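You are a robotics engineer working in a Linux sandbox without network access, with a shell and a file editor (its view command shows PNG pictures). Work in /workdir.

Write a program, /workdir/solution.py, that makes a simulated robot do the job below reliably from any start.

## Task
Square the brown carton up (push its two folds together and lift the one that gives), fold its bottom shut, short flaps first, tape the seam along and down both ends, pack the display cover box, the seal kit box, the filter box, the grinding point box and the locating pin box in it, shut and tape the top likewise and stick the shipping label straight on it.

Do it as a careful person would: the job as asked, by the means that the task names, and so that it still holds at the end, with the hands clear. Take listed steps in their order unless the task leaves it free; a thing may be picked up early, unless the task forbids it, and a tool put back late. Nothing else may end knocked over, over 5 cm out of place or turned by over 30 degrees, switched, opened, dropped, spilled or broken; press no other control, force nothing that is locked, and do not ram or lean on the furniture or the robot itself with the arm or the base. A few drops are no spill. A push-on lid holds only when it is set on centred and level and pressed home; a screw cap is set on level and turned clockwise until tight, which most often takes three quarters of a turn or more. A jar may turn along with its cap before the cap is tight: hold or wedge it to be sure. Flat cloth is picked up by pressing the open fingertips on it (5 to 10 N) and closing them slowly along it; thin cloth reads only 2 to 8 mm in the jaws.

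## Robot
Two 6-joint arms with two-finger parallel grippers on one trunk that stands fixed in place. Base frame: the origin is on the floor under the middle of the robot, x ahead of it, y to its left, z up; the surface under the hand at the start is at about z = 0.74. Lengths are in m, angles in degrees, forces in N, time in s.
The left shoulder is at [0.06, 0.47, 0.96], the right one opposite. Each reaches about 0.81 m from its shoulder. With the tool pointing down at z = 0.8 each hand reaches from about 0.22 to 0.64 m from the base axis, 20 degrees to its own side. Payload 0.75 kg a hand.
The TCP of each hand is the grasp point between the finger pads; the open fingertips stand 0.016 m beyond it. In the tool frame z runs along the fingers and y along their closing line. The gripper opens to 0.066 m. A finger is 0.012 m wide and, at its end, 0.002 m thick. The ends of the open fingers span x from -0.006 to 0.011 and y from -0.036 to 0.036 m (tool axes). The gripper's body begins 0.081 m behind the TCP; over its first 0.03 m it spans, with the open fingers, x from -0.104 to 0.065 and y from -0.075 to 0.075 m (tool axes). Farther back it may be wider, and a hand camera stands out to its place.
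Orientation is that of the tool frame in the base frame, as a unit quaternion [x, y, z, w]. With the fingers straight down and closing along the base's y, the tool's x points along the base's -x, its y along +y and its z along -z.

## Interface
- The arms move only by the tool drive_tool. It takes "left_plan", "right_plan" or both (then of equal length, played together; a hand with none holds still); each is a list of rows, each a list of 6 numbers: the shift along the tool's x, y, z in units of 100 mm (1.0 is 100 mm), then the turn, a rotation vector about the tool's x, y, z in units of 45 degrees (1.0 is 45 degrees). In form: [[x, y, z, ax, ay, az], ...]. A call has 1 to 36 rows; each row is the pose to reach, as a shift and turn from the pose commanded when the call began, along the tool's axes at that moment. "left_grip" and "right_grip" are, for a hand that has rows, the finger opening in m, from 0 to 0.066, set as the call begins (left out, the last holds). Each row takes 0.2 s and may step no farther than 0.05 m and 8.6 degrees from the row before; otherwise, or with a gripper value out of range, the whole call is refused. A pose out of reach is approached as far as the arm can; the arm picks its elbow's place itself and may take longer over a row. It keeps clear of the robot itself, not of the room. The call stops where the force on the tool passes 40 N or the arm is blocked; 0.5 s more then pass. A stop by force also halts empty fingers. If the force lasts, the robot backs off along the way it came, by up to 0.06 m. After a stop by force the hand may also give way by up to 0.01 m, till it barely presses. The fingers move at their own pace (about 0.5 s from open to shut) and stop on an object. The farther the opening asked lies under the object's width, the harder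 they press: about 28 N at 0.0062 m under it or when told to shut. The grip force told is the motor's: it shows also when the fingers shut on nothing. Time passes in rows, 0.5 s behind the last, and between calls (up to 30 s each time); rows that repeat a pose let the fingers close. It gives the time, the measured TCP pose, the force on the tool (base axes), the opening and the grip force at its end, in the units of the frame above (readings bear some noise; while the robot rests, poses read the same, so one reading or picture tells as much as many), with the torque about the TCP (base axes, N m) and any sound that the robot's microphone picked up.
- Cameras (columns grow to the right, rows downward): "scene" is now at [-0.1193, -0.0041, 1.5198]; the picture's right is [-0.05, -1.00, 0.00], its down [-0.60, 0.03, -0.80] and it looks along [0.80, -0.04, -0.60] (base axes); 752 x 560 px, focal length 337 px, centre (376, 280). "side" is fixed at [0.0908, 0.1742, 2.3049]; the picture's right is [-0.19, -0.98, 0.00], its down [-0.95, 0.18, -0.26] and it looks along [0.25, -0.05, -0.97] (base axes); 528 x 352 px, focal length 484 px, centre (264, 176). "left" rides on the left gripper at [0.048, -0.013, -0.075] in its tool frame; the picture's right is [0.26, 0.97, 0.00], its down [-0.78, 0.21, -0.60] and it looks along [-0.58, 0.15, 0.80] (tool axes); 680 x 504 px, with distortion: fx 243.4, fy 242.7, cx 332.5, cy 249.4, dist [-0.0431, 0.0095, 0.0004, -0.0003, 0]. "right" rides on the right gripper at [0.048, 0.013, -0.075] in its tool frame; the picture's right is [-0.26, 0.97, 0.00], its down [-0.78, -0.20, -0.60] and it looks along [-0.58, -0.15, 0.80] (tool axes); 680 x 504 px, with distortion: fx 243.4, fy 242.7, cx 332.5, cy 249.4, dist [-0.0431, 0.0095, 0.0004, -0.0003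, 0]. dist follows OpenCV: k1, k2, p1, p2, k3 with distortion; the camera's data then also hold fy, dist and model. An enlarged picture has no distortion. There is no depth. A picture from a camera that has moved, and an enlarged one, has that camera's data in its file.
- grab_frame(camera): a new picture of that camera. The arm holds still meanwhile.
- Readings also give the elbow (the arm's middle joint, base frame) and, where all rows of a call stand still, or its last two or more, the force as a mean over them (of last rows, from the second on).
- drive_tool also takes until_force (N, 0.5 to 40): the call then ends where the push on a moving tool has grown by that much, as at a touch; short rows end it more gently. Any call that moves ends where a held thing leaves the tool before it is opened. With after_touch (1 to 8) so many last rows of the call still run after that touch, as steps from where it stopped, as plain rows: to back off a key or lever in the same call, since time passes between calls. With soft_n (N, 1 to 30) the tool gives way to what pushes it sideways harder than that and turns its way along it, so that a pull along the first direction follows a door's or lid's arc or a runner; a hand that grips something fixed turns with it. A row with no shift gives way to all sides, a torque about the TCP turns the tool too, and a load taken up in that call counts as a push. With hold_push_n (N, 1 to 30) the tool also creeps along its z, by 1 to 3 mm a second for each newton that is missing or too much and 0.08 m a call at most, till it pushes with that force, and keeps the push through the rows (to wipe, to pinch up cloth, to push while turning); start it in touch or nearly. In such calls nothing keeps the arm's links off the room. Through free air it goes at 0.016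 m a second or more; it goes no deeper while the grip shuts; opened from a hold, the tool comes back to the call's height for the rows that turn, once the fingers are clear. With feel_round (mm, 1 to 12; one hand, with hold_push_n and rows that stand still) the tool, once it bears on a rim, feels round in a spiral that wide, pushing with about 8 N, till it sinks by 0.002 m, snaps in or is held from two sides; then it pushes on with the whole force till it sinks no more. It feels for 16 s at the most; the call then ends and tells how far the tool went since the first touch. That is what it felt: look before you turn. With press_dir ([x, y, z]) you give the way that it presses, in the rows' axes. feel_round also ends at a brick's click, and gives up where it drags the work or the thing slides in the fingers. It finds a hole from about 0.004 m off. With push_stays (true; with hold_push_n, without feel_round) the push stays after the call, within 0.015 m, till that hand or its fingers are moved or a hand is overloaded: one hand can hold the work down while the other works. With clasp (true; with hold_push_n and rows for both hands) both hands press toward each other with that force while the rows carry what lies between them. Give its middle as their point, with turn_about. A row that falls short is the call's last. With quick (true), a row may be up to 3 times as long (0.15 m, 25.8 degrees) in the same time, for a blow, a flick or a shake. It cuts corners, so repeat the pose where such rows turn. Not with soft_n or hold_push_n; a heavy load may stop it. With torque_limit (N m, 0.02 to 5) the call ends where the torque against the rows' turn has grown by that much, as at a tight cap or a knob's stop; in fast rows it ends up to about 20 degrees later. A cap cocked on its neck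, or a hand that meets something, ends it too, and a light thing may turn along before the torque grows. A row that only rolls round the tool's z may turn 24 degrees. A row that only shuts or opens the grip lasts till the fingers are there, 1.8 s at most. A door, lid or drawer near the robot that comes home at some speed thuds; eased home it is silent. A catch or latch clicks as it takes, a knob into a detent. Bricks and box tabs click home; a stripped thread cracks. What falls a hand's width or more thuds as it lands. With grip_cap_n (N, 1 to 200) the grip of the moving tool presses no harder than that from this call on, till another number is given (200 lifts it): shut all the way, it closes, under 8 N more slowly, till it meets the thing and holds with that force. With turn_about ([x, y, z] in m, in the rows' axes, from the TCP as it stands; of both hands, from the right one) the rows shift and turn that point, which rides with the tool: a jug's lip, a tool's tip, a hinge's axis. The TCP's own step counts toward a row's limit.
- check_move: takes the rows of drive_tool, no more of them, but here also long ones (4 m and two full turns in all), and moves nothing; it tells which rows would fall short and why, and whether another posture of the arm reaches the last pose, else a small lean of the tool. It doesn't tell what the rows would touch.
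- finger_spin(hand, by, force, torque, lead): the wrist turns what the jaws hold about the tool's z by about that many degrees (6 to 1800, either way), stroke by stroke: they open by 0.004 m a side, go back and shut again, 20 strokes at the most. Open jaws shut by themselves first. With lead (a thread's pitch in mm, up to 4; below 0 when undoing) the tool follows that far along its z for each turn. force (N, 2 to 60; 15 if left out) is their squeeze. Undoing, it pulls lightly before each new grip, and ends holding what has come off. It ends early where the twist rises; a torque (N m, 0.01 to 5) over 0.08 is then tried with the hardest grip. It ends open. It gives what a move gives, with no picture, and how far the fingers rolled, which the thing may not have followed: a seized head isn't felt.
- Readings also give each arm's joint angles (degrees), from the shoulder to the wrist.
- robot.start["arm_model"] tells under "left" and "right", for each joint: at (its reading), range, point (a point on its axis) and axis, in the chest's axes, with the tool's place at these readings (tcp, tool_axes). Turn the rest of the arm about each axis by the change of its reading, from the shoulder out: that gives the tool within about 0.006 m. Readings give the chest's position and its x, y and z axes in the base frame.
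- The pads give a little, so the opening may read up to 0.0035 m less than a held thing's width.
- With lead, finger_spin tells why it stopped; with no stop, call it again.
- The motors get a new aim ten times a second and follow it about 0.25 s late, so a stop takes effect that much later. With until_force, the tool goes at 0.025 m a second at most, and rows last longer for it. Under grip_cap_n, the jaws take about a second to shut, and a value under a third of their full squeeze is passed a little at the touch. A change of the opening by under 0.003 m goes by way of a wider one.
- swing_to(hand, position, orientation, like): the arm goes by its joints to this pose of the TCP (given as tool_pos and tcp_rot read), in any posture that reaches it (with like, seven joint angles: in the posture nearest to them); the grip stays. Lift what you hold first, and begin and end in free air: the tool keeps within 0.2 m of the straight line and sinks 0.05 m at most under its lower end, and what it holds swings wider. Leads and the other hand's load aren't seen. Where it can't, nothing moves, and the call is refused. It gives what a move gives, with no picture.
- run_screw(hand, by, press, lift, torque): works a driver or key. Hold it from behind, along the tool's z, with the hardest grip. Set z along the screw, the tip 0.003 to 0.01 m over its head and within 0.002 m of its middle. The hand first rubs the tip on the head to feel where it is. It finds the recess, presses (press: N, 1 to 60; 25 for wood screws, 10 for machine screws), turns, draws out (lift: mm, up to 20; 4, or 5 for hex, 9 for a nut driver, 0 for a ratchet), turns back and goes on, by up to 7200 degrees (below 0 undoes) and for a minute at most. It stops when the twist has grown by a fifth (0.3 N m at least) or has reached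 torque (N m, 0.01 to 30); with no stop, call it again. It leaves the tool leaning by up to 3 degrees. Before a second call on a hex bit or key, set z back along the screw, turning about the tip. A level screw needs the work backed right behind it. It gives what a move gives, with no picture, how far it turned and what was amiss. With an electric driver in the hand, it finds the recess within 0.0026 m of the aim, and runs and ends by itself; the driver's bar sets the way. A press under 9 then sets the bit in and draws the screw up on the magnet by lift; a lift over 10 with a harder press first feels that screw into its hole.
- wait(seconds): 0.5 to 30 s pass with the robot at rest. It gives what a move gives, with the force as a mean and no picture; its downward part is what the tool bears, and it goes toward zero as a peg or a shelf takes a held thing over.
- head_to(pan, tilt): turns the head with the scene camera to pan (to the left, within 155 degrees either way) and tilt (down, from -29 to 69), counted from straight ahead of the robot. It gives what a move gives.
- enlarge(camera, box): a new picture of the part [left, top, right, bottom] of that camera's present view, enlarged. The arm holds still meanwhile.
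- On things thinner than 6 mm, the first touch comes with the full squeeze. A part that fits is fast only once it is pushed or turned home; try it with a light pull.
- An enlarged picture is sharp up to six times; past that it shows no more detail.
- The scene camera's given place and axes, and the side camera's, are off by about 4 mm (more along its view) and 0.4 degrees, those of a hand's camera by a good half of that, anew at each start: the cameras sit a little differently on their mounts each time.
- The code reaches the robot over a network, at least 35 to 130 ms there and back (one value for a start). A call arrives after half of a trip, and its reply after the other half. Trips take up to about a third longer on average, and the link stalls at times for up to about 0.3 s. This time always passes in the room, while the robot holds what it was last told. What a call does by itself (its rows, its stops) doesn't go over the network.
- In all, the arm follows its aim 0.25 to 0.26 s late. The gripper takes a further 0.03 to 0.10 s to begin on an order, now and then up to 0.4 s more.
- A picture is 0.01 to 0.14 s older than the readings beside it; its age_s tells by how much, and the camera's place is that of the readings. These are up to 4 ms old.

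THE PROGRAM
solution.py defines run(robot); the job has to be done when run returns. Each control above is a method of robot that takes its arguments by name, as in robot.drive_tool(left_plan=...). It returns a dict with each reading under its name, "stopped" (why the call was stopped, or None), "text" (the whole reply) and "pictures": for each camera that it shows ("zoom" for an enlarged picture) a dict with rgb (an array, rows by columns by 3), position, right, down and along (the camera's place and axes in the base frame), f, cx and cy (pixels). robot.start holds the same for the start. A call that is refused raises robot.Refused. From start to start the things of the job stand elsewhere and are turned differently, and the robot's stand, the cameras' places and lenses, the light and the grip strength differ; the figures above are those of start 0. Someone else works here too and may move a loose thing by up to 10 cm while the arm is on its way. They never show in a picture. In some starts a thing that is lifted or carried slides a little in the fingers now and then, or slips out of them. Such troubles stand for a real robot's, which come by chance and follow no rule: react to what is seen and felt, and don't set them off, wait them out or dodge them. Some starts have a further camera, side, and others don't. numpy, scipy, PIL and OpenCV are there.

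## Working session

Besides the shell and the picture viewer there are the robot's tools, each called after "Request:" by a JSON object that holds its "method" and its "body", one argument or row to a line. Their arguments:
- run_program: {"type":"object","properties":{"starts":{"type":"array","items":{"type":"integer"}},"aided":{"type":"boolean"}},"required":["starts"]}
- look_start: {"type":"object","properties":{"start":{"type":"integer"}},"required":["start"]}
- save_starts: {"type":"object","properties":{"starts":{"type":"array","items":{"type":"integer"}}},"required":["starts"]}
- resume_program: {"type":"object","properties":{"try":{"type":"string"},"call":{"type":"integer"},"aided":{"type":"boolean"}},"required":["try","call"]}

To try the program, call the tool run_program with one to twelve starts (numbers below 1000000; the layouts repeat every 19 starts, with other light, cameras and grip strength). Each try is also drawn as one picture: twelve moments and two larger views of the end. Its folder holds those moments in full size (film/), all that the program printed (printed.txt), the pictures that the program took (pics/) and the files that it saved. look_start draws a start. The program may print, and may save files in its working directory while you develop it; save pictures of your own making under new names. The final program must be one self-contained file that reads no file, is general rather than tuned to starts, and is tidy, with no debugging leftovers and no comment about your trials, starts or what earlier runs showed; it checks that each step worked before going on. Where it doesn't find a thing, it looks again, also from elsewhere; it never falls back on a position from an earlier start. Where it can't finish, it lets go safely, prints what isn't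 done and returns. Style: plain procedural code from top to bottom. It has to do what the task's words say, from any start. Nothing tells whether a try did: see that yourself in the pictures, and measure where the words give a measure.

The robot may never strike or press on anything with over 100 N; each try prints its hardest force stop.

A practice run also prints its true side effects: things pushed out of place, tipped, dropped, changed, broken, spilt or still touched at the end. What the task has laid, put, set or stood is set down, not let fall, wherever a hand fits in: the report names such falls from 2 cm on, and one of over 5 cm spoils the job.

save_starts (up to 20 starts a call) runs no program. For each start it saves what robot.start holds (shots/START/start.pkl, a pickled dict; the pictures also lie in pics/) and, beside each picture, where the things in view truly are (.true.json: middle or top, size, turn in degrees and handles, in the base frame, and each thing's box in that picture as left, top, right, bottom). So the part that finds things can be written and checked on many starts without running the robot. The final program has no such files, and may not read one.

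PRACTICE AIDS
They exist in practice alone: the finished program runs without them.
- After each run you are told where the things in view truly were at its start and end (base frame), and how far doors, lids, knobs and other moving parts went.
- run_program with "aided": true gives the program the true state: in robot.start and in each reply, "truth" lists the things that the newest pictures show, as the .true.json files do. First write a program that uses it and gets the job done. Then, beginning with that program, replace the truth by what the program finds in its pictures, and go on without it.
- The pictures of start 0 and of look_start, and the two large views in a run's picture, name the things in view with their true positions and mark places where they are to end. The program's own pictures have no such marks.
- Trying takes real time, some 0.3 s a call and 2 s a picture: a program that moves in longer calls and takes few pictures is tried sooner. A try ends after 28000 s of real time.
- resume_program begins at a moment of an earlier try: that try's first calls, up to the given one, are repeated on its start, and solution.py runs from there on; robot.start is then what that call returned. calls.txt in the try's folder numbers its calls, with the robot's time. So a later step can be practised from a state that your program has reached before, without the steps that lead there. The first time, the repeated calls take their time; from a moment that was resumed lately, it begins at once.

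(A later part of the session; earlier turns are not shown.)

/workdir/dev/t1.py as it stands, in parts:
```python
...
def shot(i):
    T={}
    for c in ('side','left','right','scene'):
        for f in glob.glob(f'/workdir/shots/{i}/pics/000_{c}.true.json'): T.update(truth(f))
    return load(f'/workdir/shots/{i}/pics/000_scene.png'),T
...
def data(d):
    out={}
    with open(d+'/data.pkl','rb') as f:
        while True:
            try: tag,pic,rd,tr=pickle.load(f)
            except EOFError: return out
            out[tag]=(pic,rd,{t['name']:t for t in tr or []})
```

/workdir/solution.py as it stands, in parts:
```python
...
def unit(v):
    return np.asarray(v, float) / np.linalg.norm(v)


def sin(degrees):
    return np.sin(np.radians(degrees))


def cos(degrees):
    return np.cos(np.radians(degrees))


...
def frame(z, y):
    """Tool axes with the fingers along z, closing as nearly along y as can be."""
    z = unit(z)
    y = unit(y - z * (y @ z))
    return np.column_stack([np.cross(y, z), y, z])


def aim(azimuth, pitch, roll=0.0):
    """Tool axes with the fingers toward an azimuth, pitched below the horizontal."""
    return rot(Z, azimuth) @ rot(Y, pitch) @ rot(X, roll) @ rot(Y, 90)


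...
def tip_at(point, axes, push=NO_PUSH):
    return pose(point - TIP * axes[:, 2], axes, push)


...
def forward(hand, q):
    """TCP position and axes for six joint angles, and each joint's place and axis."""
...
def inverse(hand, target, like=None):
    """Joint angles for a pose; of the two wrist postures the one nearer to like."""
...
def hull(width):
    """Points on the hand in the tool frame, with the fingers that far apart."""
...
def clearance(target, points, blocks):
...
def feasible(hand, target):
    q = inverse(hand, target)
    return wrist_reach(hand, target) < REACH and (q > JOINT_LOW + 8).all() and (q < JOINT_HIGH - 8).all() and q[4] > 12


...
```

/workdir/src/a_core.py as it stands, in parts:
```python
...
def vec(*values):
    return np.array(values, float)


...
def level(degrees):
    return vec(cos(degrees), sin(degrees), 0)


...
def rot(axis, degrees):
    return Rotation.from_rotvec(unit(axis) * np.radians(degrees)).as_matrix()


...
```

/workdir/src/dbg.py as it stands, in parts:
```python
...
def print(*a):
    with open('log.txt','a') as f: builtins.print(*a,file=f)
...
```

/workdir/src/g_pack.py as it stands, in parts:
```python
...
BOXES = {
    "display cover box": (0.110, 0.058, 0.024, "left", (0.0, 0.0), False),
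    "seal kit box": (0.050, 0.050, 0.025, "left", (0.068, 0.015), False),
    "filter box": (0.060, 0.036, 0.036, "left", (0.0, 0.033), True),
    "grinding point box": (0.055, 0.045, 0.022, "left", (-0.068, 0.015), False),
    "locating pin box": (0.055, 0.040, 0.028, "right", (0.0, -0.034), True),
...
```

```bash
cd /workdir; for r in 021 024 025 030; do echo "#### $r"; cat runs/${r}_start2/log.txt runs/${r}_start2/printed.txt 2>/dev/null | cut -c1-200 | head -34; done
```

```text
#### 021
over l [0.4633 0.248  0.7557] F[-1.  0.  0.] r [ 0.4652 -0.1381  0.765 ] F[2. 2. 0.]
 F0 l [0.4602 0.2427 0.7394] F[-6.  3.  3.] r [ 0.4621 -0.129   0.753 ] F[-11.  -9.  15.]
 F10 l [0.4554 0.231  0.7399] F[-6.  8.  2.] r [ 0.4633 -0.1251  0.7536] F[ -7. -16.  14.]
 F22 l [0.463  0.232  0.7397] F[-8. 22.  2.] r [ 0.4644 -0.1227  0.7538] F[-14. -31.  18.]
 C=([0.47, 0.124, 0.742], -91.0, 0) Fbf=0.0 bbf=0.0 btf=0.0 bw=178.0 lbf=0.0 ltf=0.0 lw=2.0 rbf=-0.0
MARK pinch 13
8 F22 l [0.4637 0.232  0.7405] F[-5. 21.  1.] r [ 0.4643 -0.1229  0.7537] F[ -1. -22.   6.]
14 F22 l [0.4646 0.2312 0.7416] F[-5. 19.  1.] r [ 0.4559 -0.1226  0.7557] F[  2. -20.  -5.]
22 F22 l [0.465  0.2324 0.7416] F[-6. 21.  1.] r [ 0.4622 -0.119   0.7866] F[ -1. -22.  -3.]
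 C=([0.471, 0.125, 0.75], -91.0, 4) Fbf=0.1 bbf=-0.0 btf=-0.0 bw=175.6 lbf=0.0 ltf=0.0 lw=4.4 rbf=-0.0
45 F10 l [0.4547 0.2119 0.7409] F[ 5.  7. -3.] r [ 0.4508 -0.1011  0.8554] F[ 7. -2.  1.]
 C=([0.46, 0.103, 0.742], -92.0, 0) bbf=0.0 btf=0.0 bw=133.4 lbf=0.0 ltf=0.0 lw=46.6 rbf=-0.0 rw=46.6
65 F6 l [0.4312 0.1636 0.7404] F[ 3.  3. -2.] r [ 0.4304 -0.1118  0.8842] F[ 6. -0.  0.]
 C=([0.437, 0.054, 0.742], -91.0, 0) bbf=0.0 bw=113.9 lbf=0.0 ltf=0.0 lw=66.1 rbf=-0.0 rtf=-0.0 rw=66.1
STOP stopped in row 4 (right hand): the held thing left the tool; the commanded pose is now the measured one
82 F6 l [0.4111 0.1135 0.7448] F[0. 1. 0.] r [ 0.4116 -0.124   0.8994] F[-0. -1.  1.]
 C=([0.417, 0.003, 0.745], -91.0, 1) bbf=0.0 bw=96.0 lbf=0.0 ltf=0.0 lw=84.0 rbf=-0.0 rtf=-0.0 rw=84.0
MARK up 23
85 F8 l [0.4111 0.1136 0.7448] F[0. 0. 0.] r [ 0.4129 -0.1255  0.8983] F[-2. -2. -1.]
90 F8 l [0.4064 0.1643 0.9362] F[ 0. -0. -3.] r [ 0.4116 -0.1122  0.9034] F[-5. -4.  1.]
100 F8 l [0.4065 0.1642 0.9365] F[-0.  1. -3.] r [ 0.4132 -0.0904  0.9   ] F[-5. -3.  0.]
 C=([0.391, 0.11, 0.742], -86.0, 0) Ftf=0.4 bbf=0.1 btf=0.0 bw=149.0 lbf=0.2 ltf=0.2 lw=31.0 rbf=0.8
MARK 100 28
85 F4 l [0.4068 0.1644 0.9367] F[ 1. -1. -4.] r [ 0.4135 -0.1172  0.9021] F[ 6.  4. -1.]
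70 F4 l [0.407  0.1643 0.9371] F[ 0. -1. -3.] r [ 0.4127 -0.1501  0.8952] F[ 6.  4. -3.]
off F0 l [0.4072 0.1641 0.9372] F[ 1. -1. -2.] r [ 0.4162 -0.1622  0.9123] F[ 4.  3. -2.]
 C=([0.391, 0.11, 0.742], -86.0, 0) bbf=0.1 btf=0.0 bw=149.0 lbf=0.2 ltf=0.2 lw=31.0 rbf=0.8
70 F4 l [0.4073 0.164  0.9375] F[ 0. -1. -3.] r [ 0.4143 -0.1528  0.9042] F[-2. -2.  2.]
90 F8 l [0.4073 0.1642 0.938 ] F[ 1.  0. -3.] r [ 0.4109 -0.1114  0.9029] F[-4. -4.  0.]
100 F8 l [0.4074 0.1641 0.9382] F[ 2. -0. -3.] r [ 0.4136 -0.0908  0.8999] F[-5. -3.  0.]
110 F8 l [0.4075 0.1641 0.9384] F[ 0. -1. -2.] r [ 0.4161 -0.07    0.8917] F[-5. -4.  0.]
120 F8 l [0.4077 0.1641 0.9384] F[ 1.  0. -4.] r [ 0.4194 -0.0508  0.8805] F[-5. -4.  0.]
 C=([0.391, 0.11, 0.742], -86.0, 0) Ftf=0.4 bbf=0.1 btf=0.0 bw=149.0 lbf=0.2 ltf=0.2 lw=31.0 rbf=0.8
MARK 120 38
#### 024
126 l [0.4065 0.2026 0.9177] F[-2.  0. -0.] r [ 0.4196 -0.0186  0.8663] F[-5. -5.  3.]
 C=([0.422, 0.009, 0.742], -92.0, 0) Fbf=0.9 bbf=0.0 btf=0.0 bw=52.8 lbf=0.0 lw=127.2 rbf=-0.0 rtf=-0.0 rw=127.2
138 l [0.4065 0.2026 0.9177] F[-1.  1.  1.] r [0.4239 0.0044 0.8534] F[-4. -8.  9.]
 C=([0.425, 0.019, 0.742], -92.0, 0) Fbf=0.9 bbf=0.0 bw=45.0 lbf=0.0 lw=135.0 rbf=-0.0 rtf=-0.0 rw=135.0
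150 l [0.4066 0.2025 0.9177] F[-1.  1. -0.] r [0.4341 0.0279 0.8534] F[ -7. -11.  22.]
 C=([0.434, 0.044, 0.742], -92.0, 0) Fbf=0.9 bbf=0.0 bw=45.0 lbf=0.0 lw=135.0 rbf=-0.0 rtf=-0.0 rw=135.0
MARK over 43
130 l [0.4066 0.2025 0.9177] F[-2.  1. -0.] r [ 0.4163 -0.0058  0.8475] F[ 6.  5. -3.]
 C=([0.434, 0.044, 0.742], -92.0, 0) Fbf=0.9 bbf=0.0 btf=0.0 bw=54.2 lbf=0.0 lw=125.8 rbf=-0.0 rtf=-0.0 rw=125.8
110 l [0.4066 0.2025 0.9177] F[-1.  1. -0.] r [ 0.4161 -0.0504  0.8739] F[ 7.  5. -2.]
 C=([0.434, 0.047, 0.742], -92.0, 0) bbf=0.0 btf=0.0 bw=78.0 lbf=0.0 ltf=0.0 lw=102.0 rbf=-0.0 rtf=-0.0 rw=102.0
90 l [0.4066 0.2025 0.9177] F[-1.  1.  0.] r [ 0.4165 -0.1017  0.8856] F[ 6.  5. -3.]
 C=([0.434, 0.047, 0.742], -92.0, 0) bbf=0.0 btf=0.0 bw=96.1 lbf=0.0 ltf=0.0 lw=83.9 rbf=-0.0 rtf=-0.0 rw=83.9
off l [0.4066 0.2025 0.9177] F[-1.  0.  0.] r [ 0.4161 -0.113   0.9061] F[ 5.  4. -2.]
 C=([0.434, 0.047, 0.742], -92.0, 0) bbf=0.0 btf=0.0 bw=96.5 lbf=0.0 ltf=0.0 lw=83.5 rbf=-0.0 rtf=-0.0 rw=83.5
off l [0.4066 0.2024 0.9177] F[-1.  2. -0.] r [ 0.4162 -0.1538  0.9374] F[ 5.  3. -1.]
 C=([0.434, 0.047, 0.742], -92.0, 0) bbf=0.0 btf=0.0 bw=96.5 lbf=0.0 ltf=0.0 lw=83.5 rbf=-0.0 rtf=-0.0 rw=83.5
MARK end 53
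#### 025
 l [0.4066 0.2025 0.9177] F[-2.  0. -0.] r [0.431  0.0193 0.8444] F[ 3.  1. 10.]
 l [0.4066 0.2023 0.9177] F[-0.  0. -0.] r [ 0.4163 -0.0785  0.8652] F[ 5.  4. -2.]
 C=([0.433, 0.044, 0.742], -92.0, 0) bbf=0.0 btf=0.0 bw=86.7 lbf=-0.0 ltf=-0.0 lw=93.3 rbf=-0.0 rtf=-0.0 rw=93.3
off l [0.4066 0.2023 0.9177] F[-1. -0. -1.] r [ 0.4168 -0.1181  0.9066] F[ 6.  4. -3.]
 C=([0.433, 0.044, 0.742], -92.0, 0) bbf=0.0 btf=0.0 bw=87.5 lbf=-0.0 ltf=-0.0 lw=92.5 rbf=-0.0 rtf=-0.0 rw=92.5
left [[ 0.02  1.   -0.03]
 [ 0.5  -0.03 -0.87]
 [-0.87  0.   -0.5 ]] (array([  18.5747,   33.9253,    0.    ,  112.3012,   85.0012,   56.4299, -140.2476]), array([ 18.5747,  33.9253,   0.    , 112.3012, -94.9988, -56.4299,  39.7524]), np.float64(0
right [[-0.02 -1.    0.03]
 [-0.5   0.03  0.87]
 [-0.87  0.   -0.5 ]] (array([  31.7114,   35.9895,    0.    ,  107.596 ,   97.1204,   46.5519, -137.1431]), array([ 31.7114,  35.9895,   0.    , 107.596 , -82.8796, -46.5519,  42.8569]), np.float64(0
pre l [0.4187 0.1763 0.8166] F[-4.  3.  2.] r [ 0.4106 -0.0864  0.8175] F[-3. -3.  4.]
 C=([0.433, 0.044, 0.742], -92.0, 0) Fbf=0.9 bbf=0.0 bw=87.5 lbf=-0.0 ltf=-0.0 lw=92.5 rbf=-0.0 rtf=-0.0 rw=92.5
MARK pre 54
{'left': array([ 0.0052, -0.0038,  0.006 ]), 'right': array([0.0047, 0.0046, 0.0069])}
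clamped l [0.4105 0.1612 0.8161] F[-3.  6.  1.] r [ 0.4022 -0.0729  0.818 ] F[-5. -8.  1.]
 C=([0.434, 0.046, 0.742], -92.0, 0) Fbf=0.9 bbf=0.0 bw=87.7 lbf=-0.0 ltf=-0.0 lw=92.3 rbf=-0.0 rtf=-0.0 rw=92.3
up l [0.4055 0.1188 0.9262] F[ 0.  5. -4.] r [ 0.4027 -0.1145  0.9283] F[ 1. -3. -4.]
 C=([0.432, 0.015, 0.852], -90.0, 1) bbf=0.0 bw=96.0 lbf=-0.0 ltf=-0.0 lw=84.1 rbf=-0.0 rtf=-0.0 rw=84.0
turned l [0.4131 0.1187 0.9273] F[ 6.  6. -7.] r [ 0.4106 -0.116   0.9337] F[ 4. -6. -3.]
 C=([0.335, 0.022, 0.897], -95.0, 90) bbf=0.0 bw=95.2 lbf=-0.0 ltf=-0.0 lw=84.8 rbf=5.2 rtf=-0.0 rw=84.8
 l t 62.8 pos [0.4131 0.1347 0.9277] err [ 11.7  14.9 -19. ] rot [1.5 1.4 1.7] F [6.3, 5.7, -6.9] w 0.0403 1.6 q [ 21.  32. 114. 107.  77. -57.]
 r t 62.8 pos [ 0.4106 -0.132   0.934 ] err [  9.2 -12.2 -13.6] rot [-1.   1.1 -1.7] F [4.4, -5.9, -2.8] w 0.0401 0.3 q [ 22.  31. 114. 108.  77. -56.]
down l [0.4094 0.1178 0.8883] F[-4. 10.  5.] r [ 0.408  -0.1148  0.8952] F[ -3. -10.   8.]
 C=([0.332, 0.014, 0.866], -94.0, 90) Fbf=0.9 bw=91.6 lbf=-0.0 ltf=-0.0 lw=88.4 rbf=1.5 rtf=-0.0 rw=88.4
free l [0.4219 0.1566 0.8823] F[ 3. -2. -1.] r [ 0.421  -0.1559  0.8814] F[ 3.  1. -2.]
 C=([0.333, 0.014, 0.866], -94.0, 90) bw=91.5 lbf=-0.0 ltf=-0.0 lw=88.5 rbf=1.5 rtf=-0.0 rw=88.5
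 {'name': 'brown carton', 'centre': [0.333, 0.014, 0.866], 'size': [0.22, 0.101, 0.004], 'yaw': -94.0, 'tilt': 90, 'foot_top_z': [0.816, 0.917]}
 {'name': 'brown carton inside', 'top': [0.409, 0.008, 0.911], 'size': [0.208, 0.138], 'yaw': -94.0}
 {'name': 'shipping label', 'centre': [0.6, 0.37, 0.815], 'size': [0.076, 0.114, 0.0], 'yaw': -90.0, 'tilt': 0, 'foot_top_z': [0.814, 0.816]}
 {'name': 'brown carton right wall', 'centre': [0.401, -0.105, 0.866], 'axis': [0.0, 0.0, 1.0], 'pivot': [0.326, -0.096, 0.866], 'now': 88.5}
 {'name': 'brown carton left wall', 'centre': [0.418, 0.118, 0.866], 'axis': [0.0, 0.0, 1.0], 'pivot': [0.492, 0.109, 0.866], 'now': 88.5}
 {'name': 'brown carton left bottom flap', 'centre': [0.418, 0.118, 0.951], 'axis': [0.99, -0.1, 0.0], 'pivot': [0.418, 0.118, 0.913], 'now': -0.0}
 {'name': 'brown carton right bottom flap', 'centre': [0.401, -0.104, 0.951], 'axis': [-0.99, 0.1, 0.0], 'pivot': [0.401, -0.105, 0.913], 'now': 1.5}
#### 030
off l [0.3494 0.2483 1.0246] F[ 3. -3.  1.] r [ 0.3733 -0.1201  1.0347] F[-7. -6. -3.]
 C=([0.373, -0.121, 0.866], -11.0, 90) Fbf=-0.2 Ftf=-0.1 bbf=-0.9 bw=92.5 lbf=84.7 lw=87.5 rbf=90.5 rw=87.5
MARK yawed 81
90 l [ 0.4113 -0.0118  0.9212] F[-1.  4.  6.] r [ 0.3995 -0.0786  0.9257] F[ 1. -5.  8.]
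 C=([0.382, -0.112, 0.866], -15.0, 90) Fbf=89.1 Ftf=0.2 bbf=83.9 bw=90.8 lbf=89.7 lw=89.2 rbf=90.4 rw=89.2
press l [ 0.329  -0.0111  0.9227] F[-2.  7. 13.] r [ 0.3989 -0.0766  0.9244] F[ 1. -4.  8.]
 C=([0.381, -0.11, 0.866], -15.0, 90) Fbf=90.3 Ftf=-0.4 bbf=87.7 bw=88.6 lbf=90.1 lw=91.4 rbf=90.4 rw=91.4
MARK pressed 90
grip r t 122.2 pos [ 0.4427 -0.3023  0.7614] err [-5.8 -4.9 -9.5] rot [-0.6  1.2 -0.4] F [-0.3, -0.1, 0.2] w 0.0228 32.4 q [ 24.  33. 104.   0.  44.  14.]
up r t 124.3 pos [ 0.4694 -0.2936  0.8633] err [-10.5  -1.8 -23.2] rot [-1.3  3.  -0. ] F [0.2, 0.8, -7.7] w 0.0216 29.0 q [23. 27. 90.  0. 66. 13.]
lifted roller [ 0.604 -0.297  0.844] u [ 0.75  0.17 -0.64] yaw 13.0 tilt 39 gam 53.7 g [ 0.038 -0.001 -0.007] pry 3.0 w 0.0216
MARK lifted 99
[ 0.4   -0.038  0.   ] [-0.9659  0.2588  0.    ]
pre r t 134.7 pos [ 0.5967 -0.0808  1.0594] err [  4.7  -0.2 -41.6] rot [-2.4  3.7 -0.2] F [9.8, 5.0, -1.8] w 0.0216 28.0 q [ 26.  49.  26.  37.  73. 131.]
pre roller [ 0.567 -0.099  0.858] u [ 0.05 -0.14 -0.99] yaw -73.0 tilt 83 gam 55.9 g [ 0.032  0.004 -0.002] pry 5.7 w 0.0216
 C=([0.38, -0.113, 0.866], -15.0, 90) Fbf=90.3 bbf=88.4 bw=88.6 lbf=90.1 ltf=-0.0 lw=91.4 rbf=90.4
(array([ 0.4  , -0.038,  0.   ]), array([-0.9659,  0.2588,  0.    ]))
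MARK pre 104
```

```bash
cd /workdir; cat runs/*/log.txt runs/*/printed.txt 2>/dev/null | grep -E "STOP|SHORT" | sed -E 's/[0-9]+\.[0-9]+/N/g; s/[0-9]+/N/g' | sort | uniq -c | sort -rn | cut -c1-330 | head -20
cat > /tmp/v.py <<'EOF'
exec(open('/workdir/dev/t1.py').read())
for i in range(19):
    pic,T=shot(i)
    f=T.get('label feeder'); c=T['brown carton']; g=T.get('red tape gun')
    print(i,'C',c['centre'][:2],c['yaw'],'feeder',f and (f['centre'][:2],f['yaw']),'gun',g and (g['handles'][0][:2],g['yaw']),[ (n[:3],T[n]['centre'][:2]) for n in BOXES if n in T and np.linalg.norm(vec(*T[n]['centre'][:2])-(vec(*c['centre'])-0.11*level(c['yaw']))[:2])<0.17])
print(f,T['shipping label'],g)
D=data('/workdir/runs/053_start5'); print(D['hand right 4'][2].keys(), list(D['hand right 4'][2].values())[0]); print(D['tip right 4'][1])
EOF
python3 /tmp/v.py
```

```text
      3 STOP stopped in row N (right hand): the arm was blocked (hand on something outside); the commanded pose is now the measured one
      2 STOP stopped in row N (right hand): the held thing left the tool; the commanded pose is now the measured one
      2 STOP stopped in row N (right hand): the force on the tool passed its limit at N N (the readings are from after the stop); the commanded pose is now the measured one
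      2 STOP stopped in row N (right hand): the force on the tool changed by as much as was asked; the commanded pose now lies on the row's line, as far along as the tool got
      2 STOP N drive_tool stopped in row N (right hand): the force on the tool passed its limit at N N (the readings are from after the stop); the commanded pose is now the measured one
      2   SHORT N ['stopped in row N (right hand): the force on the tool passed its limit at N N (the readings are from after the stop); the commanded pose is now the measured one']
      1 STOP stopped in row N (left hand): the force on the tool passed its limit at N N (the readings are from after the stop); the commanded pose is now the measured one
      1 STOP stopped in row N (left hand): the force on the tool changed by as much as was asked; the commanded pose now lies on the row's line, as far along as the tool got
      1 STOP N drive_tool stopped in row N (left hand): the force on the tool passed its limit at N N (the readings are from after the stop); the commanded pose is now the measured one
      1 STOP N drive_tool stopped in row N (left hand): the force on the tool changed by as much as was asked; the commanded pose now lies on the row's line, as far along as the tool got
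      1 STOP N drive_tool stopped in row N (left hand): the arm was blocked (hand on something outside); the commanded pose is now the measured one
      1   SHORT N ['stopped in row N (left hand): the force on the tool passed its limit at N N (the readings are from after the stop); the commanded pose is now the measured one']
      1   SHORT N ['stopped in row N (left hand): the arm was blocked (hand on something outside); the commanded pose is now the measured one']
      1   SHORT N ['right hand out of reach, approached as far as the arm can: row N (row N: joint N at its end (N is at the shoulder); short by N m and N degrees)']
      1   SHORT N ["stopped in row N (left hand): the force on the tool changed by as much as was asked; the commanded pose now lies on the row's line, as far along as the tool got"]
      1   SHORT N ["right hand out of reach, approached as far as the arm can: row N (row N: the arm can't take that pose from this posture; short by N m and N degrees)"]
0 C [0.477, 0.098] -82.0 feeder ([0.7, 0.407], -101.0) gun ([0.501, -0.332], 3.0) [('dis', [0.477, 0.328])]Traceback (most recent call last):
  File "/tmp/v.py", line 4, in <module>
    f=T.get('label feeder'); c=T['brown carton']; g=T.get('red tape gun')
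                               ~^^^^^^^^^^^^^^^^
KeyError: 'brown carton'
```

```bash
cd /workdir; cat > /tmp/v.py <<'EOF'
exec(open('/workdir/dev/t1.py').read())
lay={}
for i in range(19):
    pic,T=shot(i)
    f=T.get('label feeder'); c=T.get('brown carton'); g=T.get('red tape gun'); ins=T.get('brown carton inside'); l=T.get('shipping label')
    if c is None: c=dict(centre=list(vec(*ins['top'])+0.045*level(ins['yaw']+90)),yaw=ins['yaw']) if ins else None
    if c is None: print(i,list(T)); continue
    fold=vec(*c['centre'])-0.11*level(c['yaw'])
    print(i,'C',np.round(c['centre'][:2],3),c['yaw'],'lab',l and (l['centre'][:2],l['yaw']),'gun',g and 'handles' in g and (g['handles'][0][:2],g['yaw']),[ (n[:3],(rot(Z,-90-c['yaw'])@(vec(*T[n]['centre'])-fold))[:2].round(2).tolist()) for n in list(BOXES)+['label feeder'] if n in T and np.linalg.norm(vec(*T[n]['centre'][:2])-fold[:2])<0.2])
    lay[i]=(c,T)
pickle.dump(lay,open('/workdir/dev/lay.pkl','wb'))
print(f,T['shipping label'],g)
D=data('/workdir/runs/053_start5'); print(D['hand right 4'][2].keys(), list(D['hand right 4'][2].values())[0]); print(D['tip right 4'][1])
EOF
python3 /tmp/v.py
```

```text
0 C [0.477 0.098] -82.0 lab ([0.674, 0.413], -101.0) gun ([0.501, -0.332], 3.0) [('dis', [0.03, 0.12])]
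1 C [0.489 0.167] -87.0 lab ([0.673, 0.417], -80.0) gun None [('dis', [0.07, 0.16]), ('gri', [-0.04, 0.06])]
2 C [0.465 0.125] -90.0 lab ([0.6, 0.37], -90.0) gun None [('dis', [-0.12, 0.08]), ('fil', [0.02, 0.19])]
3 C [0.462 0.083] -81.0 lab ([0.709, 0.371], -80.0) gun None [('sea', [0.16, 0.07])]
4 C [0.43  0.108] -76.0 lab ([0.695, 0.338], -82.0) gun ([0.479, -0.279], 4.0) [('dis', [0.04, 0.12]), ('fil', [0.15, 0.07])]
5 C [0.395 0.077] -82.0 lab ([0.682, 0.29], -117.0) gun None [('dis', [0.11, 0.12]), ('fil', [-0.01, 0.14])]
6 C [0.465 0.125] -90.0 lab ([0.6, 0.37], -90.0) gun None [('dis', [-0.1, 0.12]), ('fil', [0.19, 0.01]), ('gri', [-0.02, 0.16])]
7 C [0.371 0.109] -76.0 lab ([0.614, 0.334], -80.0) gun None [('dis', [0.02, 0.14]), ('fil', [0.12, 0.11])]
8 C [0.326 0.074] -93.0 lab ([0.521, 0.345], -65.0) gun None [('dis', [-0.05, 0.17]), ('sea', [0.07, 0.13])]
9 C [0.365 0.125] -90.0 lab ([0.5, 0.37], -90.0) gun None [('fil', [0.01, 0.06])]
10 C [0.452 0.093] -97.0 lab ([0.603, 0.327], -106.0) gun None [('dis', [-0.05, 0.13])]
11 C [0.39  0.129] -109.0 lab ([0.5, 0.37], -90.0) gun None [('sea', [-0.04, 0.07]), ('lab', [0.05, 0.16])]
12 C [0.465 0.125] -90.0 lab ([0.6, 0.37], -90.0) gun None [('dis', [-0.08, 0.09]), ('sea', [0.19, 0.03])]
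13 C [0.465 0.125] -90.0 lab ([0.6, 0.37], -90.0) gun None [('dis', [-0.1, 0.12]), ('sea', [-0.02, 0.19]), ('gri', [0.01, 0.11])]
14 C [0.465 0.125] -90.0 lab ([0.6, 0.37], -90.0) gun None [('dis', [0.01, 0.2]), ('sea', [0.06, 0.05]), ('gri', [-0.09, 0.08])]
15 C [0.446 0.079] -81.0 lab ([0.609, 0.33], -70.0) gun None [('dis', [-0.03, 0.14]), ('sea', [0.07, 0.11])]
16 C [0.358 0.083] -92.0 lab ([0.611, 0.327], -80.0) gun None [('dis', [-0.01, 0.14])]
17 C [0.437 0.112] -87.0 lab ([0.683, 0.262], -69.0) gun None [('dis', [0.07, 0.08]), ('gri', [-0.04, 0.14])]
18 C [0.459 0.122] -94.0 lab ([0.715, 0.374], -121.0) gun None [('dis', [-0.05, 0.11]), ('sea', [0.11, 0.09])]
None {'name': 'shipping label', 'centre': [0.715, 0.374, 0.815], 'size': [0.076, 0.114, 0.0], 'yaw': -121.0, 'tilt': 0, 'foot_top_z': [0.814, 0.816], 'box': [236, 172, 280, 201]} None
dict_keys(['brown carton', 'display cover box', 'brown carton inside', 'seal kit box', 'filter box', 'grinding point box', 'locating pin box', 'shipping label', 'brown carton left bottom flap', 'brown carton left wall', 'brown carton back bottom flap', 'brown carton front bottom flap', 'brown carton back wall', 'brown carton left top flap', 'brown carton front top flap', 'brown carton back top flap']) {'name': 'brown carton', 'centre': [0.395, 0.077, 0.742], 'size': [0.22, 0.101, 0.004], 'yaw': -82.0, 'tilt': 0, 'foot_top_z': [0.74, 0.743]}
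{'stopped': None, 'time': 29.1, 'left_tool_pos': [0.3408, 0.1032, 0.9676], 'left_tcp_rot': [-0.163, 0.979, -0.071, -0.1], 'left_force': [-5.1, 5.5, -2.2], 'left_ft_torque': [0.02, 0.05, -0.1], 'left_grip_width': 0.0, 'left_finger_force': 19.9, 'left_joint angles': [46.5, 21.1, 0.0, 79.9, 14.4, 79.0, 62.6], 'left_elbow': [0.1731, 0.351, 1.2181], 'right_tool_pos': [0.342, -0.1034, 0.9682], 'right_tcp_rot': [0.161, 0.979, 0.073, -0.099], 'right_force': [-4.5, -4.4, -0.3], 'right_ft_torque': [-0.07, -0.04, 0.12], 'right_grip_width': 0.0, 'right_finger_force': 21.6, 'right_joint angles': [46.4, 21.2, 0.0, 79.7, 14.5, 79.0, 62.2], 'right_elbow': [0.1729, -0.3508, 1.218], 'chest position': [-0.0001, 0.0, 0.9601], 'chest axes': [[1.0, 0.0, 0.0], [0.0, 1.0, 0.0], [0.0, 0.0, 1.0]], 'head pan, tilt': [0.1, 48.1], 'truth': [{'name': 'brown carton', 'centre': [0.395, 0.077, 0.742], 'size': [0.22, 0.101, 0.004], 'yaw': -82.0, 'tilt': 0, 'foot_top_z': [0.74, 0.743]}, {'name': 'display cover box', 'centre': [0.472, 0.318, 0.752], 'size': [0.11, 0.058, 0.024], 'yaw': -164.0, 'tilt': 0, 'foot_top_z': [0.74, 0.764]}, {'name': 'brown carton inside', 'top': [0.351, 0.07, 0.818], 'size': [0.208, 0.138], 'yaw': -82.0}, {'name': 'seal kit box', 'centre': [0.377, 0.444, 0.752], 'size': [0.05, 0.05, 0.025], 'yaw': 110.0, 'tilt': 0, 'foot_top_z': [0.74, 0.765]}, {'name': 'filter box', 'centre': [0.346, 0.322, 0.758], 'size': [0.06, 0.036, 0.036], 'yaw': 103.0, 'tilt': 0, 'foot_top_z': [0.74, 0.776]}, {'name': 'grinding point box', 'centre': [0.402, 0.533, 0.751], 'size': [0.045, 0.055, 0.022], 'yaw': 24.0, 'tilt': 0, 'foot_top_z': [0.74, 0.762]}, {'name': 'locating pin box', 'centre': [0.341, -0.448, 0.754], 'size': [0.04, 0.055, 0.028], 'yaw': -9.0, 'tilt': 0, 'foot_top_z': [0.74, 0.768]}, {'name':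 'shipping label', 'centre': [0.682, 0.29, 0.815], 'size': [0.076, 0.114, 0.0], 'yaw': -117.0, 'tilt': 0, 'foot_top_z': [0.814, 0.816]}, {'name': 'brown carton left bottom flap', 'centre': [0.306, 0.099, 0.748], 'handles': [[0.28, 0.071, 0.749]], 'moves': 'turns', 'axis': [0.14, -0.99, 0.03], 'pivot': [0.343, 0.105, 0.748], 'now': 0.0, 'shut_open': [90.0, 0.0]}, {'name': 'brown carton left wall', 'centre': [0.39, 0.111, 0.748], 'moves': 'turns', 'axis': [-0.99, -0.15, 0.0], 'pivot': [0.4, 0.037, 0.749], 'now': 2.0, 'shut_open': [90.0, 0.0]}, {'name': 'brown carton back bottom flap', 'centre': [0.328, -0.084, 0.751], 'handles': [[0.304, -0.124, 0.751]], 'moves': 'turns', 'axis': [0.15, -0.99, 0.0], 'pivot': [0.366, -0.079, 0.751], 'now': 0.0, 'shut_open': [90.0, 0.0]}, {'name': 'brown carton front bottom flap', 'centre': [0.307, 0.064, 0.742], 'handles': [[0.272, 0.095, 0.742]], 'moves': 'turns', 'axis': [-0.15, 0.99, 0.0], 'pivot': [0.345, 0.069, 0.742], 'now': 0.0, 'shut_open': [90.0, 0.0]}, {'name': 'brown carton back wall', 'centre': [0.416, -0.072, 0.751], 'moves': 'turns', 'axis': [-0.99, -0.15, 0.0], 'pivot': [0.432, -0.18, 0.749], 'now': 178.0, 'shut_open': [90.0, 0.0]}, {'name': 'brown carton left top flap', 'centre': [0.474, 0.124, 0.748], 'handles': [[0.503, 0.128, 0.748]], 'moves': 'turns', 'axis': [-0.14, 0.99, -0.03], 'pivot': [0.436, 0.118, 0.748], 'now': 0.0, 'shut_open': [90.0, 0.0]}, {'name': 'brown carton front top flap', 'centre': [0.483, 0.09, 0.742], 'handles': [[0.512, 0.094, 0.742]], 'moves': 'turns', 'axis': [0.15, -0.99, 0.0], 'pivot': [0.445, 0.084, 0.742], 'now': 0.0, 'shut_open': [90.0, 0.0]}, {'name': 'brown carton back top flap', 'centre': [0.504, -0.059, 0.751], 'handles': [[0.534, -0.054, 0.751]], 'moves': 'turns', 'axis': [-0.15, 0.99, 0.0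], 'pivot': [0.467, -0.064, 0.751], 'now': 0.0, 'shut_open': [90.0, 0.0]}], 'taken': '', '2.82 times; it has an f, cx and cy of its own': '', '3.92 times; it has an f, cx and cy of its own': '', '4.48 times; it has an f, cx and cy of its own': '', '5.08 times; it has an f, cx and cy of its own': '', 'left_mean force': [-5.32, 6.05, -1.6], 'right_mean force': [-4.54, -4.67, -1.13], "left joints allow a turn about the tool's z of": [150.0, -190.0], "right joints allow a turn about the tool's z of": [190.0, -150.0], '5.49 times; it has an f, cx and cy of its own': '', '0.95 times; it has an f, cx and cy of its own': '', '5.77 times; it has an f, cx and cy of its own': '', '5.18 times; it has an f, cx and cy of its own': '', '5.22 times; it has an f, cx and cy of its own': '', '6.02 times; it has an f, cx and cy of its own': '', '6.06 times; it has an f, cx and cy of its own': '', '5.70 times; it has an f, cx and cy of its own': ''}
```

```bash
cd /workdir; du -sh runs; df -h /workdir | tail -1; for r in 043 044 045 046 047; do echo "#### $r"; awk '/^def run/{p=1} p' runs/${r}_start2/solution.py | cut -c1-220 | head -14; done; cat runs/047_start2/log.txt | cut -c1-170 | tail -14
cat > /tmp/d.py <<'EOF'
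exec(open('/workdir/dev/t1.py').read())
eye=vec(-.13,0,1.5); rnd=np.random.default_rng(1); C=[]
def showing(x,y,z,az,pitch):
    tip=vec(x,-y,z); f=aim(az,pitch)[:,2]; ray=unit(tip-eye)
    P=[tip_at(tip,frame(f,s*np.cross(f,ray))) for s in (1,-1)]; return min(P,key=lambda p:abs(inverse('right',p)[5])),f,ray,tip
def jac(P,tip):
    q=inverse('right',P); p,R,J=forward('right',q); return np.array([np.cross(a,tip-pl) for pl,a in J[:5]]).T*np.pi/180
while len(C)<400:
    row=(round(rnd.uniform(.26,.5),2),round(rnd.uniform(.1,.42),2),round(rnd.uniform(.88,1.05),2),int(rnd.integers(-1,19))*10,int(rnd.integers(1,10))*10)
    P,f,ray,tip=showing(*row); g=eye+ray*(0.74-eye[2])/ray[2]
    if abs(f@ray)>0.72 or not 0.35<g[0]<0.62 or g[1]<-0.55 or f[1]<-0.2 or (g[0]>0.45 and g[1]<-0.19): continue
    if not(feasible('right',P) and inverse('right',P)[4]>20) or clearance(P,hull(0),[])<0.115: continue
    a=unit(np.cross(ray,Z)); B=np.array([a,np.cross(ray,a)]); along=unit(vec(cos(48),0,-sin(48)))
    Jc=np.hstack([np.eye(3),np.array([np.cross(e,tip-eye) for e in np.eye(3)]).T*np.pi/180])
    Jq=jac(P,tip); M=np.diag([1,-1,1]); Z5=np.zeros((2,5)); Mc=np.diag([1,-1,1,-1,1,-1])
    C.append((row,np.vstack([np.hstack([B@Jq,Z5,-B@Jc]),np.hstack([Z5,B@Jq,-B@Jc@Mc])])))
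prior=np.r_[[1.5,.4,.3,3.5,1]*2,.005,.003,.005,.3,.3,.3]
T=[]
for x,y,z,az,pt in ((.4,.12,.8,90,10),(.45,.13,.75,90,60),(.45,.4,.76,0,90),(.6,.35,.76,0,60),(.55,.08,1.0,0,35),(.35,.0,1.0,0,60),(.4,.0,.8,50,80),(.3,.5,.76,0,90)):
    tip=vec(x,-y,z); P=tip_at(tip,aim(az,pt)); Jc=np.hstack([np.eye(3),np.array([np.cross(e,tip-eye) for e in np.eye(3)]).T*np.pi/180]); ray=unit(tip-eye)
    T.append(np.hstack([jac(P,tip),np.zeros((3,5)),-(np.eye(3)-np.outer(ray,Z)/ray[2])@Jc]))
T=np.vstack(T); I=np.diag(prior**-2.); sel=[]
for n in range(10):
    sc=[np.trace(T@np.linalg.inv(I+H.T@H/0.0012**2)@T.T) if r not in sel else 9 for r,H in C]; k=int(np.argmin(sc)); I=I+C[k][1].T@C[k][1]/0.0012**2; sel.append(C[k][0])
    print(C[k][0],inverse('right',showing(*C[k][0])[0]).round(),(1000*np.sqrt(np.diag(T@np.linalg.inv(I)@T.T).reshape(-1,3).mean(0))).round(1))
EOF
python3 /tmp/d.py
```

```text
2.3G	runs
/dev/vda        252G  3.8G   78G   5% /
#### 043
def run(robot):
    begin(robot); see('flipped',(0.4,-0.04,0.85))
    C,t=tcarton(); print(C,t)
    spread_long_flaps(C,-t); see('off',(0.4,-0.04,0.85)); mark('spread'); wait(20); see('later',(0.4,-0.04,0.85))
#### 044
def run(robot):
    begin(robot); C=A(0.3975,-0.038,0); al=level(-15); V=(0.4,0.0,0.85)
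    state['seen']={o['name']:o for o in DEV['truth'] or []}
    turn_over(C,al,A(0.39,0.01,0),level(-25)); see('flipped',V); mark('flipped')
    C,t=tcarton(); print(C,t)
    spread_long_flaps(C,-t); see('off',V); mark('spread')
    C,t=tcarton(); inside=open_carton_blocks(C,-t)
    swing('right',pose(A(0.35,-0.35,1.0),frame(-Z,Y)))
    for n in BOXES:
        if n.startswith('loc'): swing('left',pose(A(0.35,0.35,1.0),frame(-Z,Y)))
        pack_box(n,C,-t,inside)
    swing('right',pose(A(0.35,-0.35,1.0),frame(-Z,Y))); see('packed',(0.4,0,0.8),0.15); mark('packed')
    for n in BOXES: o=thing(n); print(n,o and ((A(*o['centre'])-C)@-t,(A(*o['centre'])-C)@np.cross(Z,-t),o['centre'][2],o['yaw'],o['tilt']))
    C,t=tcarton(); fold_short_flaps(C,-t,TABLE+HEIGHT,(35,15)); see('short',V); mark('short')
#### 045
def run(robot):
    begin(robot); C=A(0.3975,-0.038,0); al=level(-15); V=(0.4,0.0,0.85)
    state['seen']={o['name']:o for o in DEV['truth'] or []}
    turn_over(C,al,A(0.39,0.01,0),level(-25)); see('flipped',V); mark('flipped')
    C,t=tcarton(); print(C,t)
    spread_long_flaps(C,-t); see('off',V); mark('spread')
    C,t=tcarton(); inside=open_carton_blocks(C,-t)
    swing('right',pose(A(0.35,-0.35,1.0),frame(-Z,Y)))
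    for n in BOXES:
        if n.startswith('loc'): swing('left',pose(A(0.35,0.35,1.0),frame(-Z,Y)))
        pack_box(n,C,-t,inside)
    swing('right',pose(A(0.35,-0.35,1.0),frame(-Z,Y))); see('packed',(0.4,0,0.8),0.15); mark('packed')
    for n in BOXES: o=thing(n); print(n,o and ((A(*o['centre'])-C)@-t,(A(*o['centre'])-C)@np.cross(Z,-t),o['centre'][2],o['yaw'],o['tilt']))
    C,t=tcarton(); fold_short_flaps(C,-t,TABLE+HEIGHT,(35,15)); see('short',V); mark('short')
#### 046
def run(robot):
    begin(robot); V=(0.4,0.0,0.87); see('',V)
    C,t=tcarton(); along=-t; tilts=(35,15); middle=C+(0.843-1.5*CARD)*Z
    def at(angle, clearance=0.0055):
        tilt = [np.interp(angle, [0, 60, 155], [start, start - 5, 8]) for start in tilts]
        return on_flaps(middle + np.interp(angle, [0, 100], [0.006, 0.002]) * Z, -along, LENGTH / 2, angle,
                        np.interp(angle, [90, 155], [0.045, 0.042]), clearance, tilt)
    come_down(at(0, 0.035), 0.07); see('pre',V)
    for a in (0,20,40,60,80,100):
        move_both([at(a)], step=0.015); see(a,V)
#### 047
def run(robot):
    begin(robot); V=(0.4,0.0,0.87); see('',V)
    C,t=tcarton(); along=-t; print(C,along,heading(along))
    fold_short_flaps(C,along,0.843,(35,15)); see('short',V); mark('short')
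    C,t=tcarton(); along=-t
    fold_long_flaps(C,along,0.843,-60); see('long',V); mark('long')
short l tip [0.342 0.05  0.963] err [ 2.  2. -0.] rot [0.1 0.1 0.3] F [ 1.  0. -4.] w 0.0 q [ 62.  14.  92. -17.  51. -52.]
short r tip [ 0.449 -0.02   0.962] err [-4.  4. -1.] rot [-0.2  0.2  0.6] F [ 2.  3. -2.] w 0.0 q [ 46.  40.  48.  10.  77. -12.]
 C=([0.353, -0.051, 0.792], 148.0, 90) Ftf=-66.5 btf=-65.0 bw=88.6 lbf=89.7 ltf=89.6 lw=91.4 rtf=89.5 rw=91.4
MARK short 269 t 372.9
pre l tip [0.484 0.155 0.827] err [-0.  1. -1.] rot [-0.1  0.1  0.3] F [ 1. -1.  2.] w 0.0 q [ 20.  44.  76.  49.  70. -24.]
pre r tip [ 0.308 -0.127  0.829] err [0. 1. 1.] rot [ 0.2 -0.1  0. ] F [0. 1. 1.] w 0.0 q [ 35.  19. 125.  76.  40. -36.]
 C=([0.353, -0.051, 0.792], 148.0, 90) Fbf=90.0 Ftf=-66.5 bbf=90.0 btf=-65.0 bw=88.6 ltf=89.6 rbf=89.7 rtf=89.5
90 l tip [0.412 0.038 0.842] err [ 1.  2. -5.] rot [0.3 0.4 0.5] F [-0.  1.  9.] w 0.0 q [ 36.  41.  79.  52.  60. -13.]
90 r tip [ 0.382 -0.011  0.851] err [ 1. -1.  5.] rot [0.4 0.2 0. ] F [-4. -8. 17.] w 0.0 q [42. 34. 92. 60. 43. -8.]
 C=([0.357, -0.046, 0.792], 148.0, 90) Fbf=90.0 Ftf=90.3 bbf=90.0 btf=90.3 bw=88.6 ltf=90.2 lw=91.4 rtf=90.2
long l tip [0.344 0.059 0.85 ] err [11.  6.  4.] rot [-0.2 -0.8  1.5] F [ 1.  7. 19.] w 0.0655 q [ 52.  18. 117.  60.  10. -71.]
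long r tip [ 0.383 -0.111  0.945] err [ 1. -1. -1.] rot [ 0.2 -0.2  0.2] F [ 6.  4. -2.] w 0.0 q [ 31.  15. 102.  52.  55.  -6.]
 C=([0.357, -0.046, 0.792], 149.0, 90) Fbf=90.0 Ftf=90.5 bbf=90.0 btf=86.0 bw=88.6 rbf=89.7 rtf=93.0 rw=91.4
MARK long 279 t 389.2
(0.37, 0.14, 0.92, 140, 50) [30. 30. 81. 37. 86. 46.] [6.4 4.7 4.8]
(0.43, 0.13, 0.89, 30, 20) [  51.   20.  130. -150.   42.  -58.] [3.9 2.4 3.4]
(0.29, 0.34, 0.94, 0, 10) [ 82.  -4. 166. -94.  78. -53.] [3.  2.  2.6]
(0.32, 0.41, 0.89, 0, 90) [ 13.  -9. 131.   0.  58.  55.] [2.3 1.6 2.4]
(0.46, 0.12, 0.9, 90, 90) [41. 39. 59.  0. 82. 53.] [2.1 1.4 2.2]
(0.27, 0.11, 1.04, 120, 50) [41.  3. 97. 41. 76. 63.] [1.9 1.3 2. ]
(0.29, 0.11, 1.05, 50, 10) [  65.  -16.  142. -150.   29.  -68.] [1.8 1.2 1.9]
(0.26, 0.35, 0.98, 60, 40) [-11. -43. 153.  54.  63.  39.] [1.7 1.2 1.8]
(0.46, 0.11, 0.9, 90, 50) [29. 27. 90. 46. 51. 42.] [1.6 1.1 1.7]
(0.27, 0.4, 0.9, 60, 20) [-44.   0. 162.  71.  75. -24.] [1.5 1.  1.6]
```

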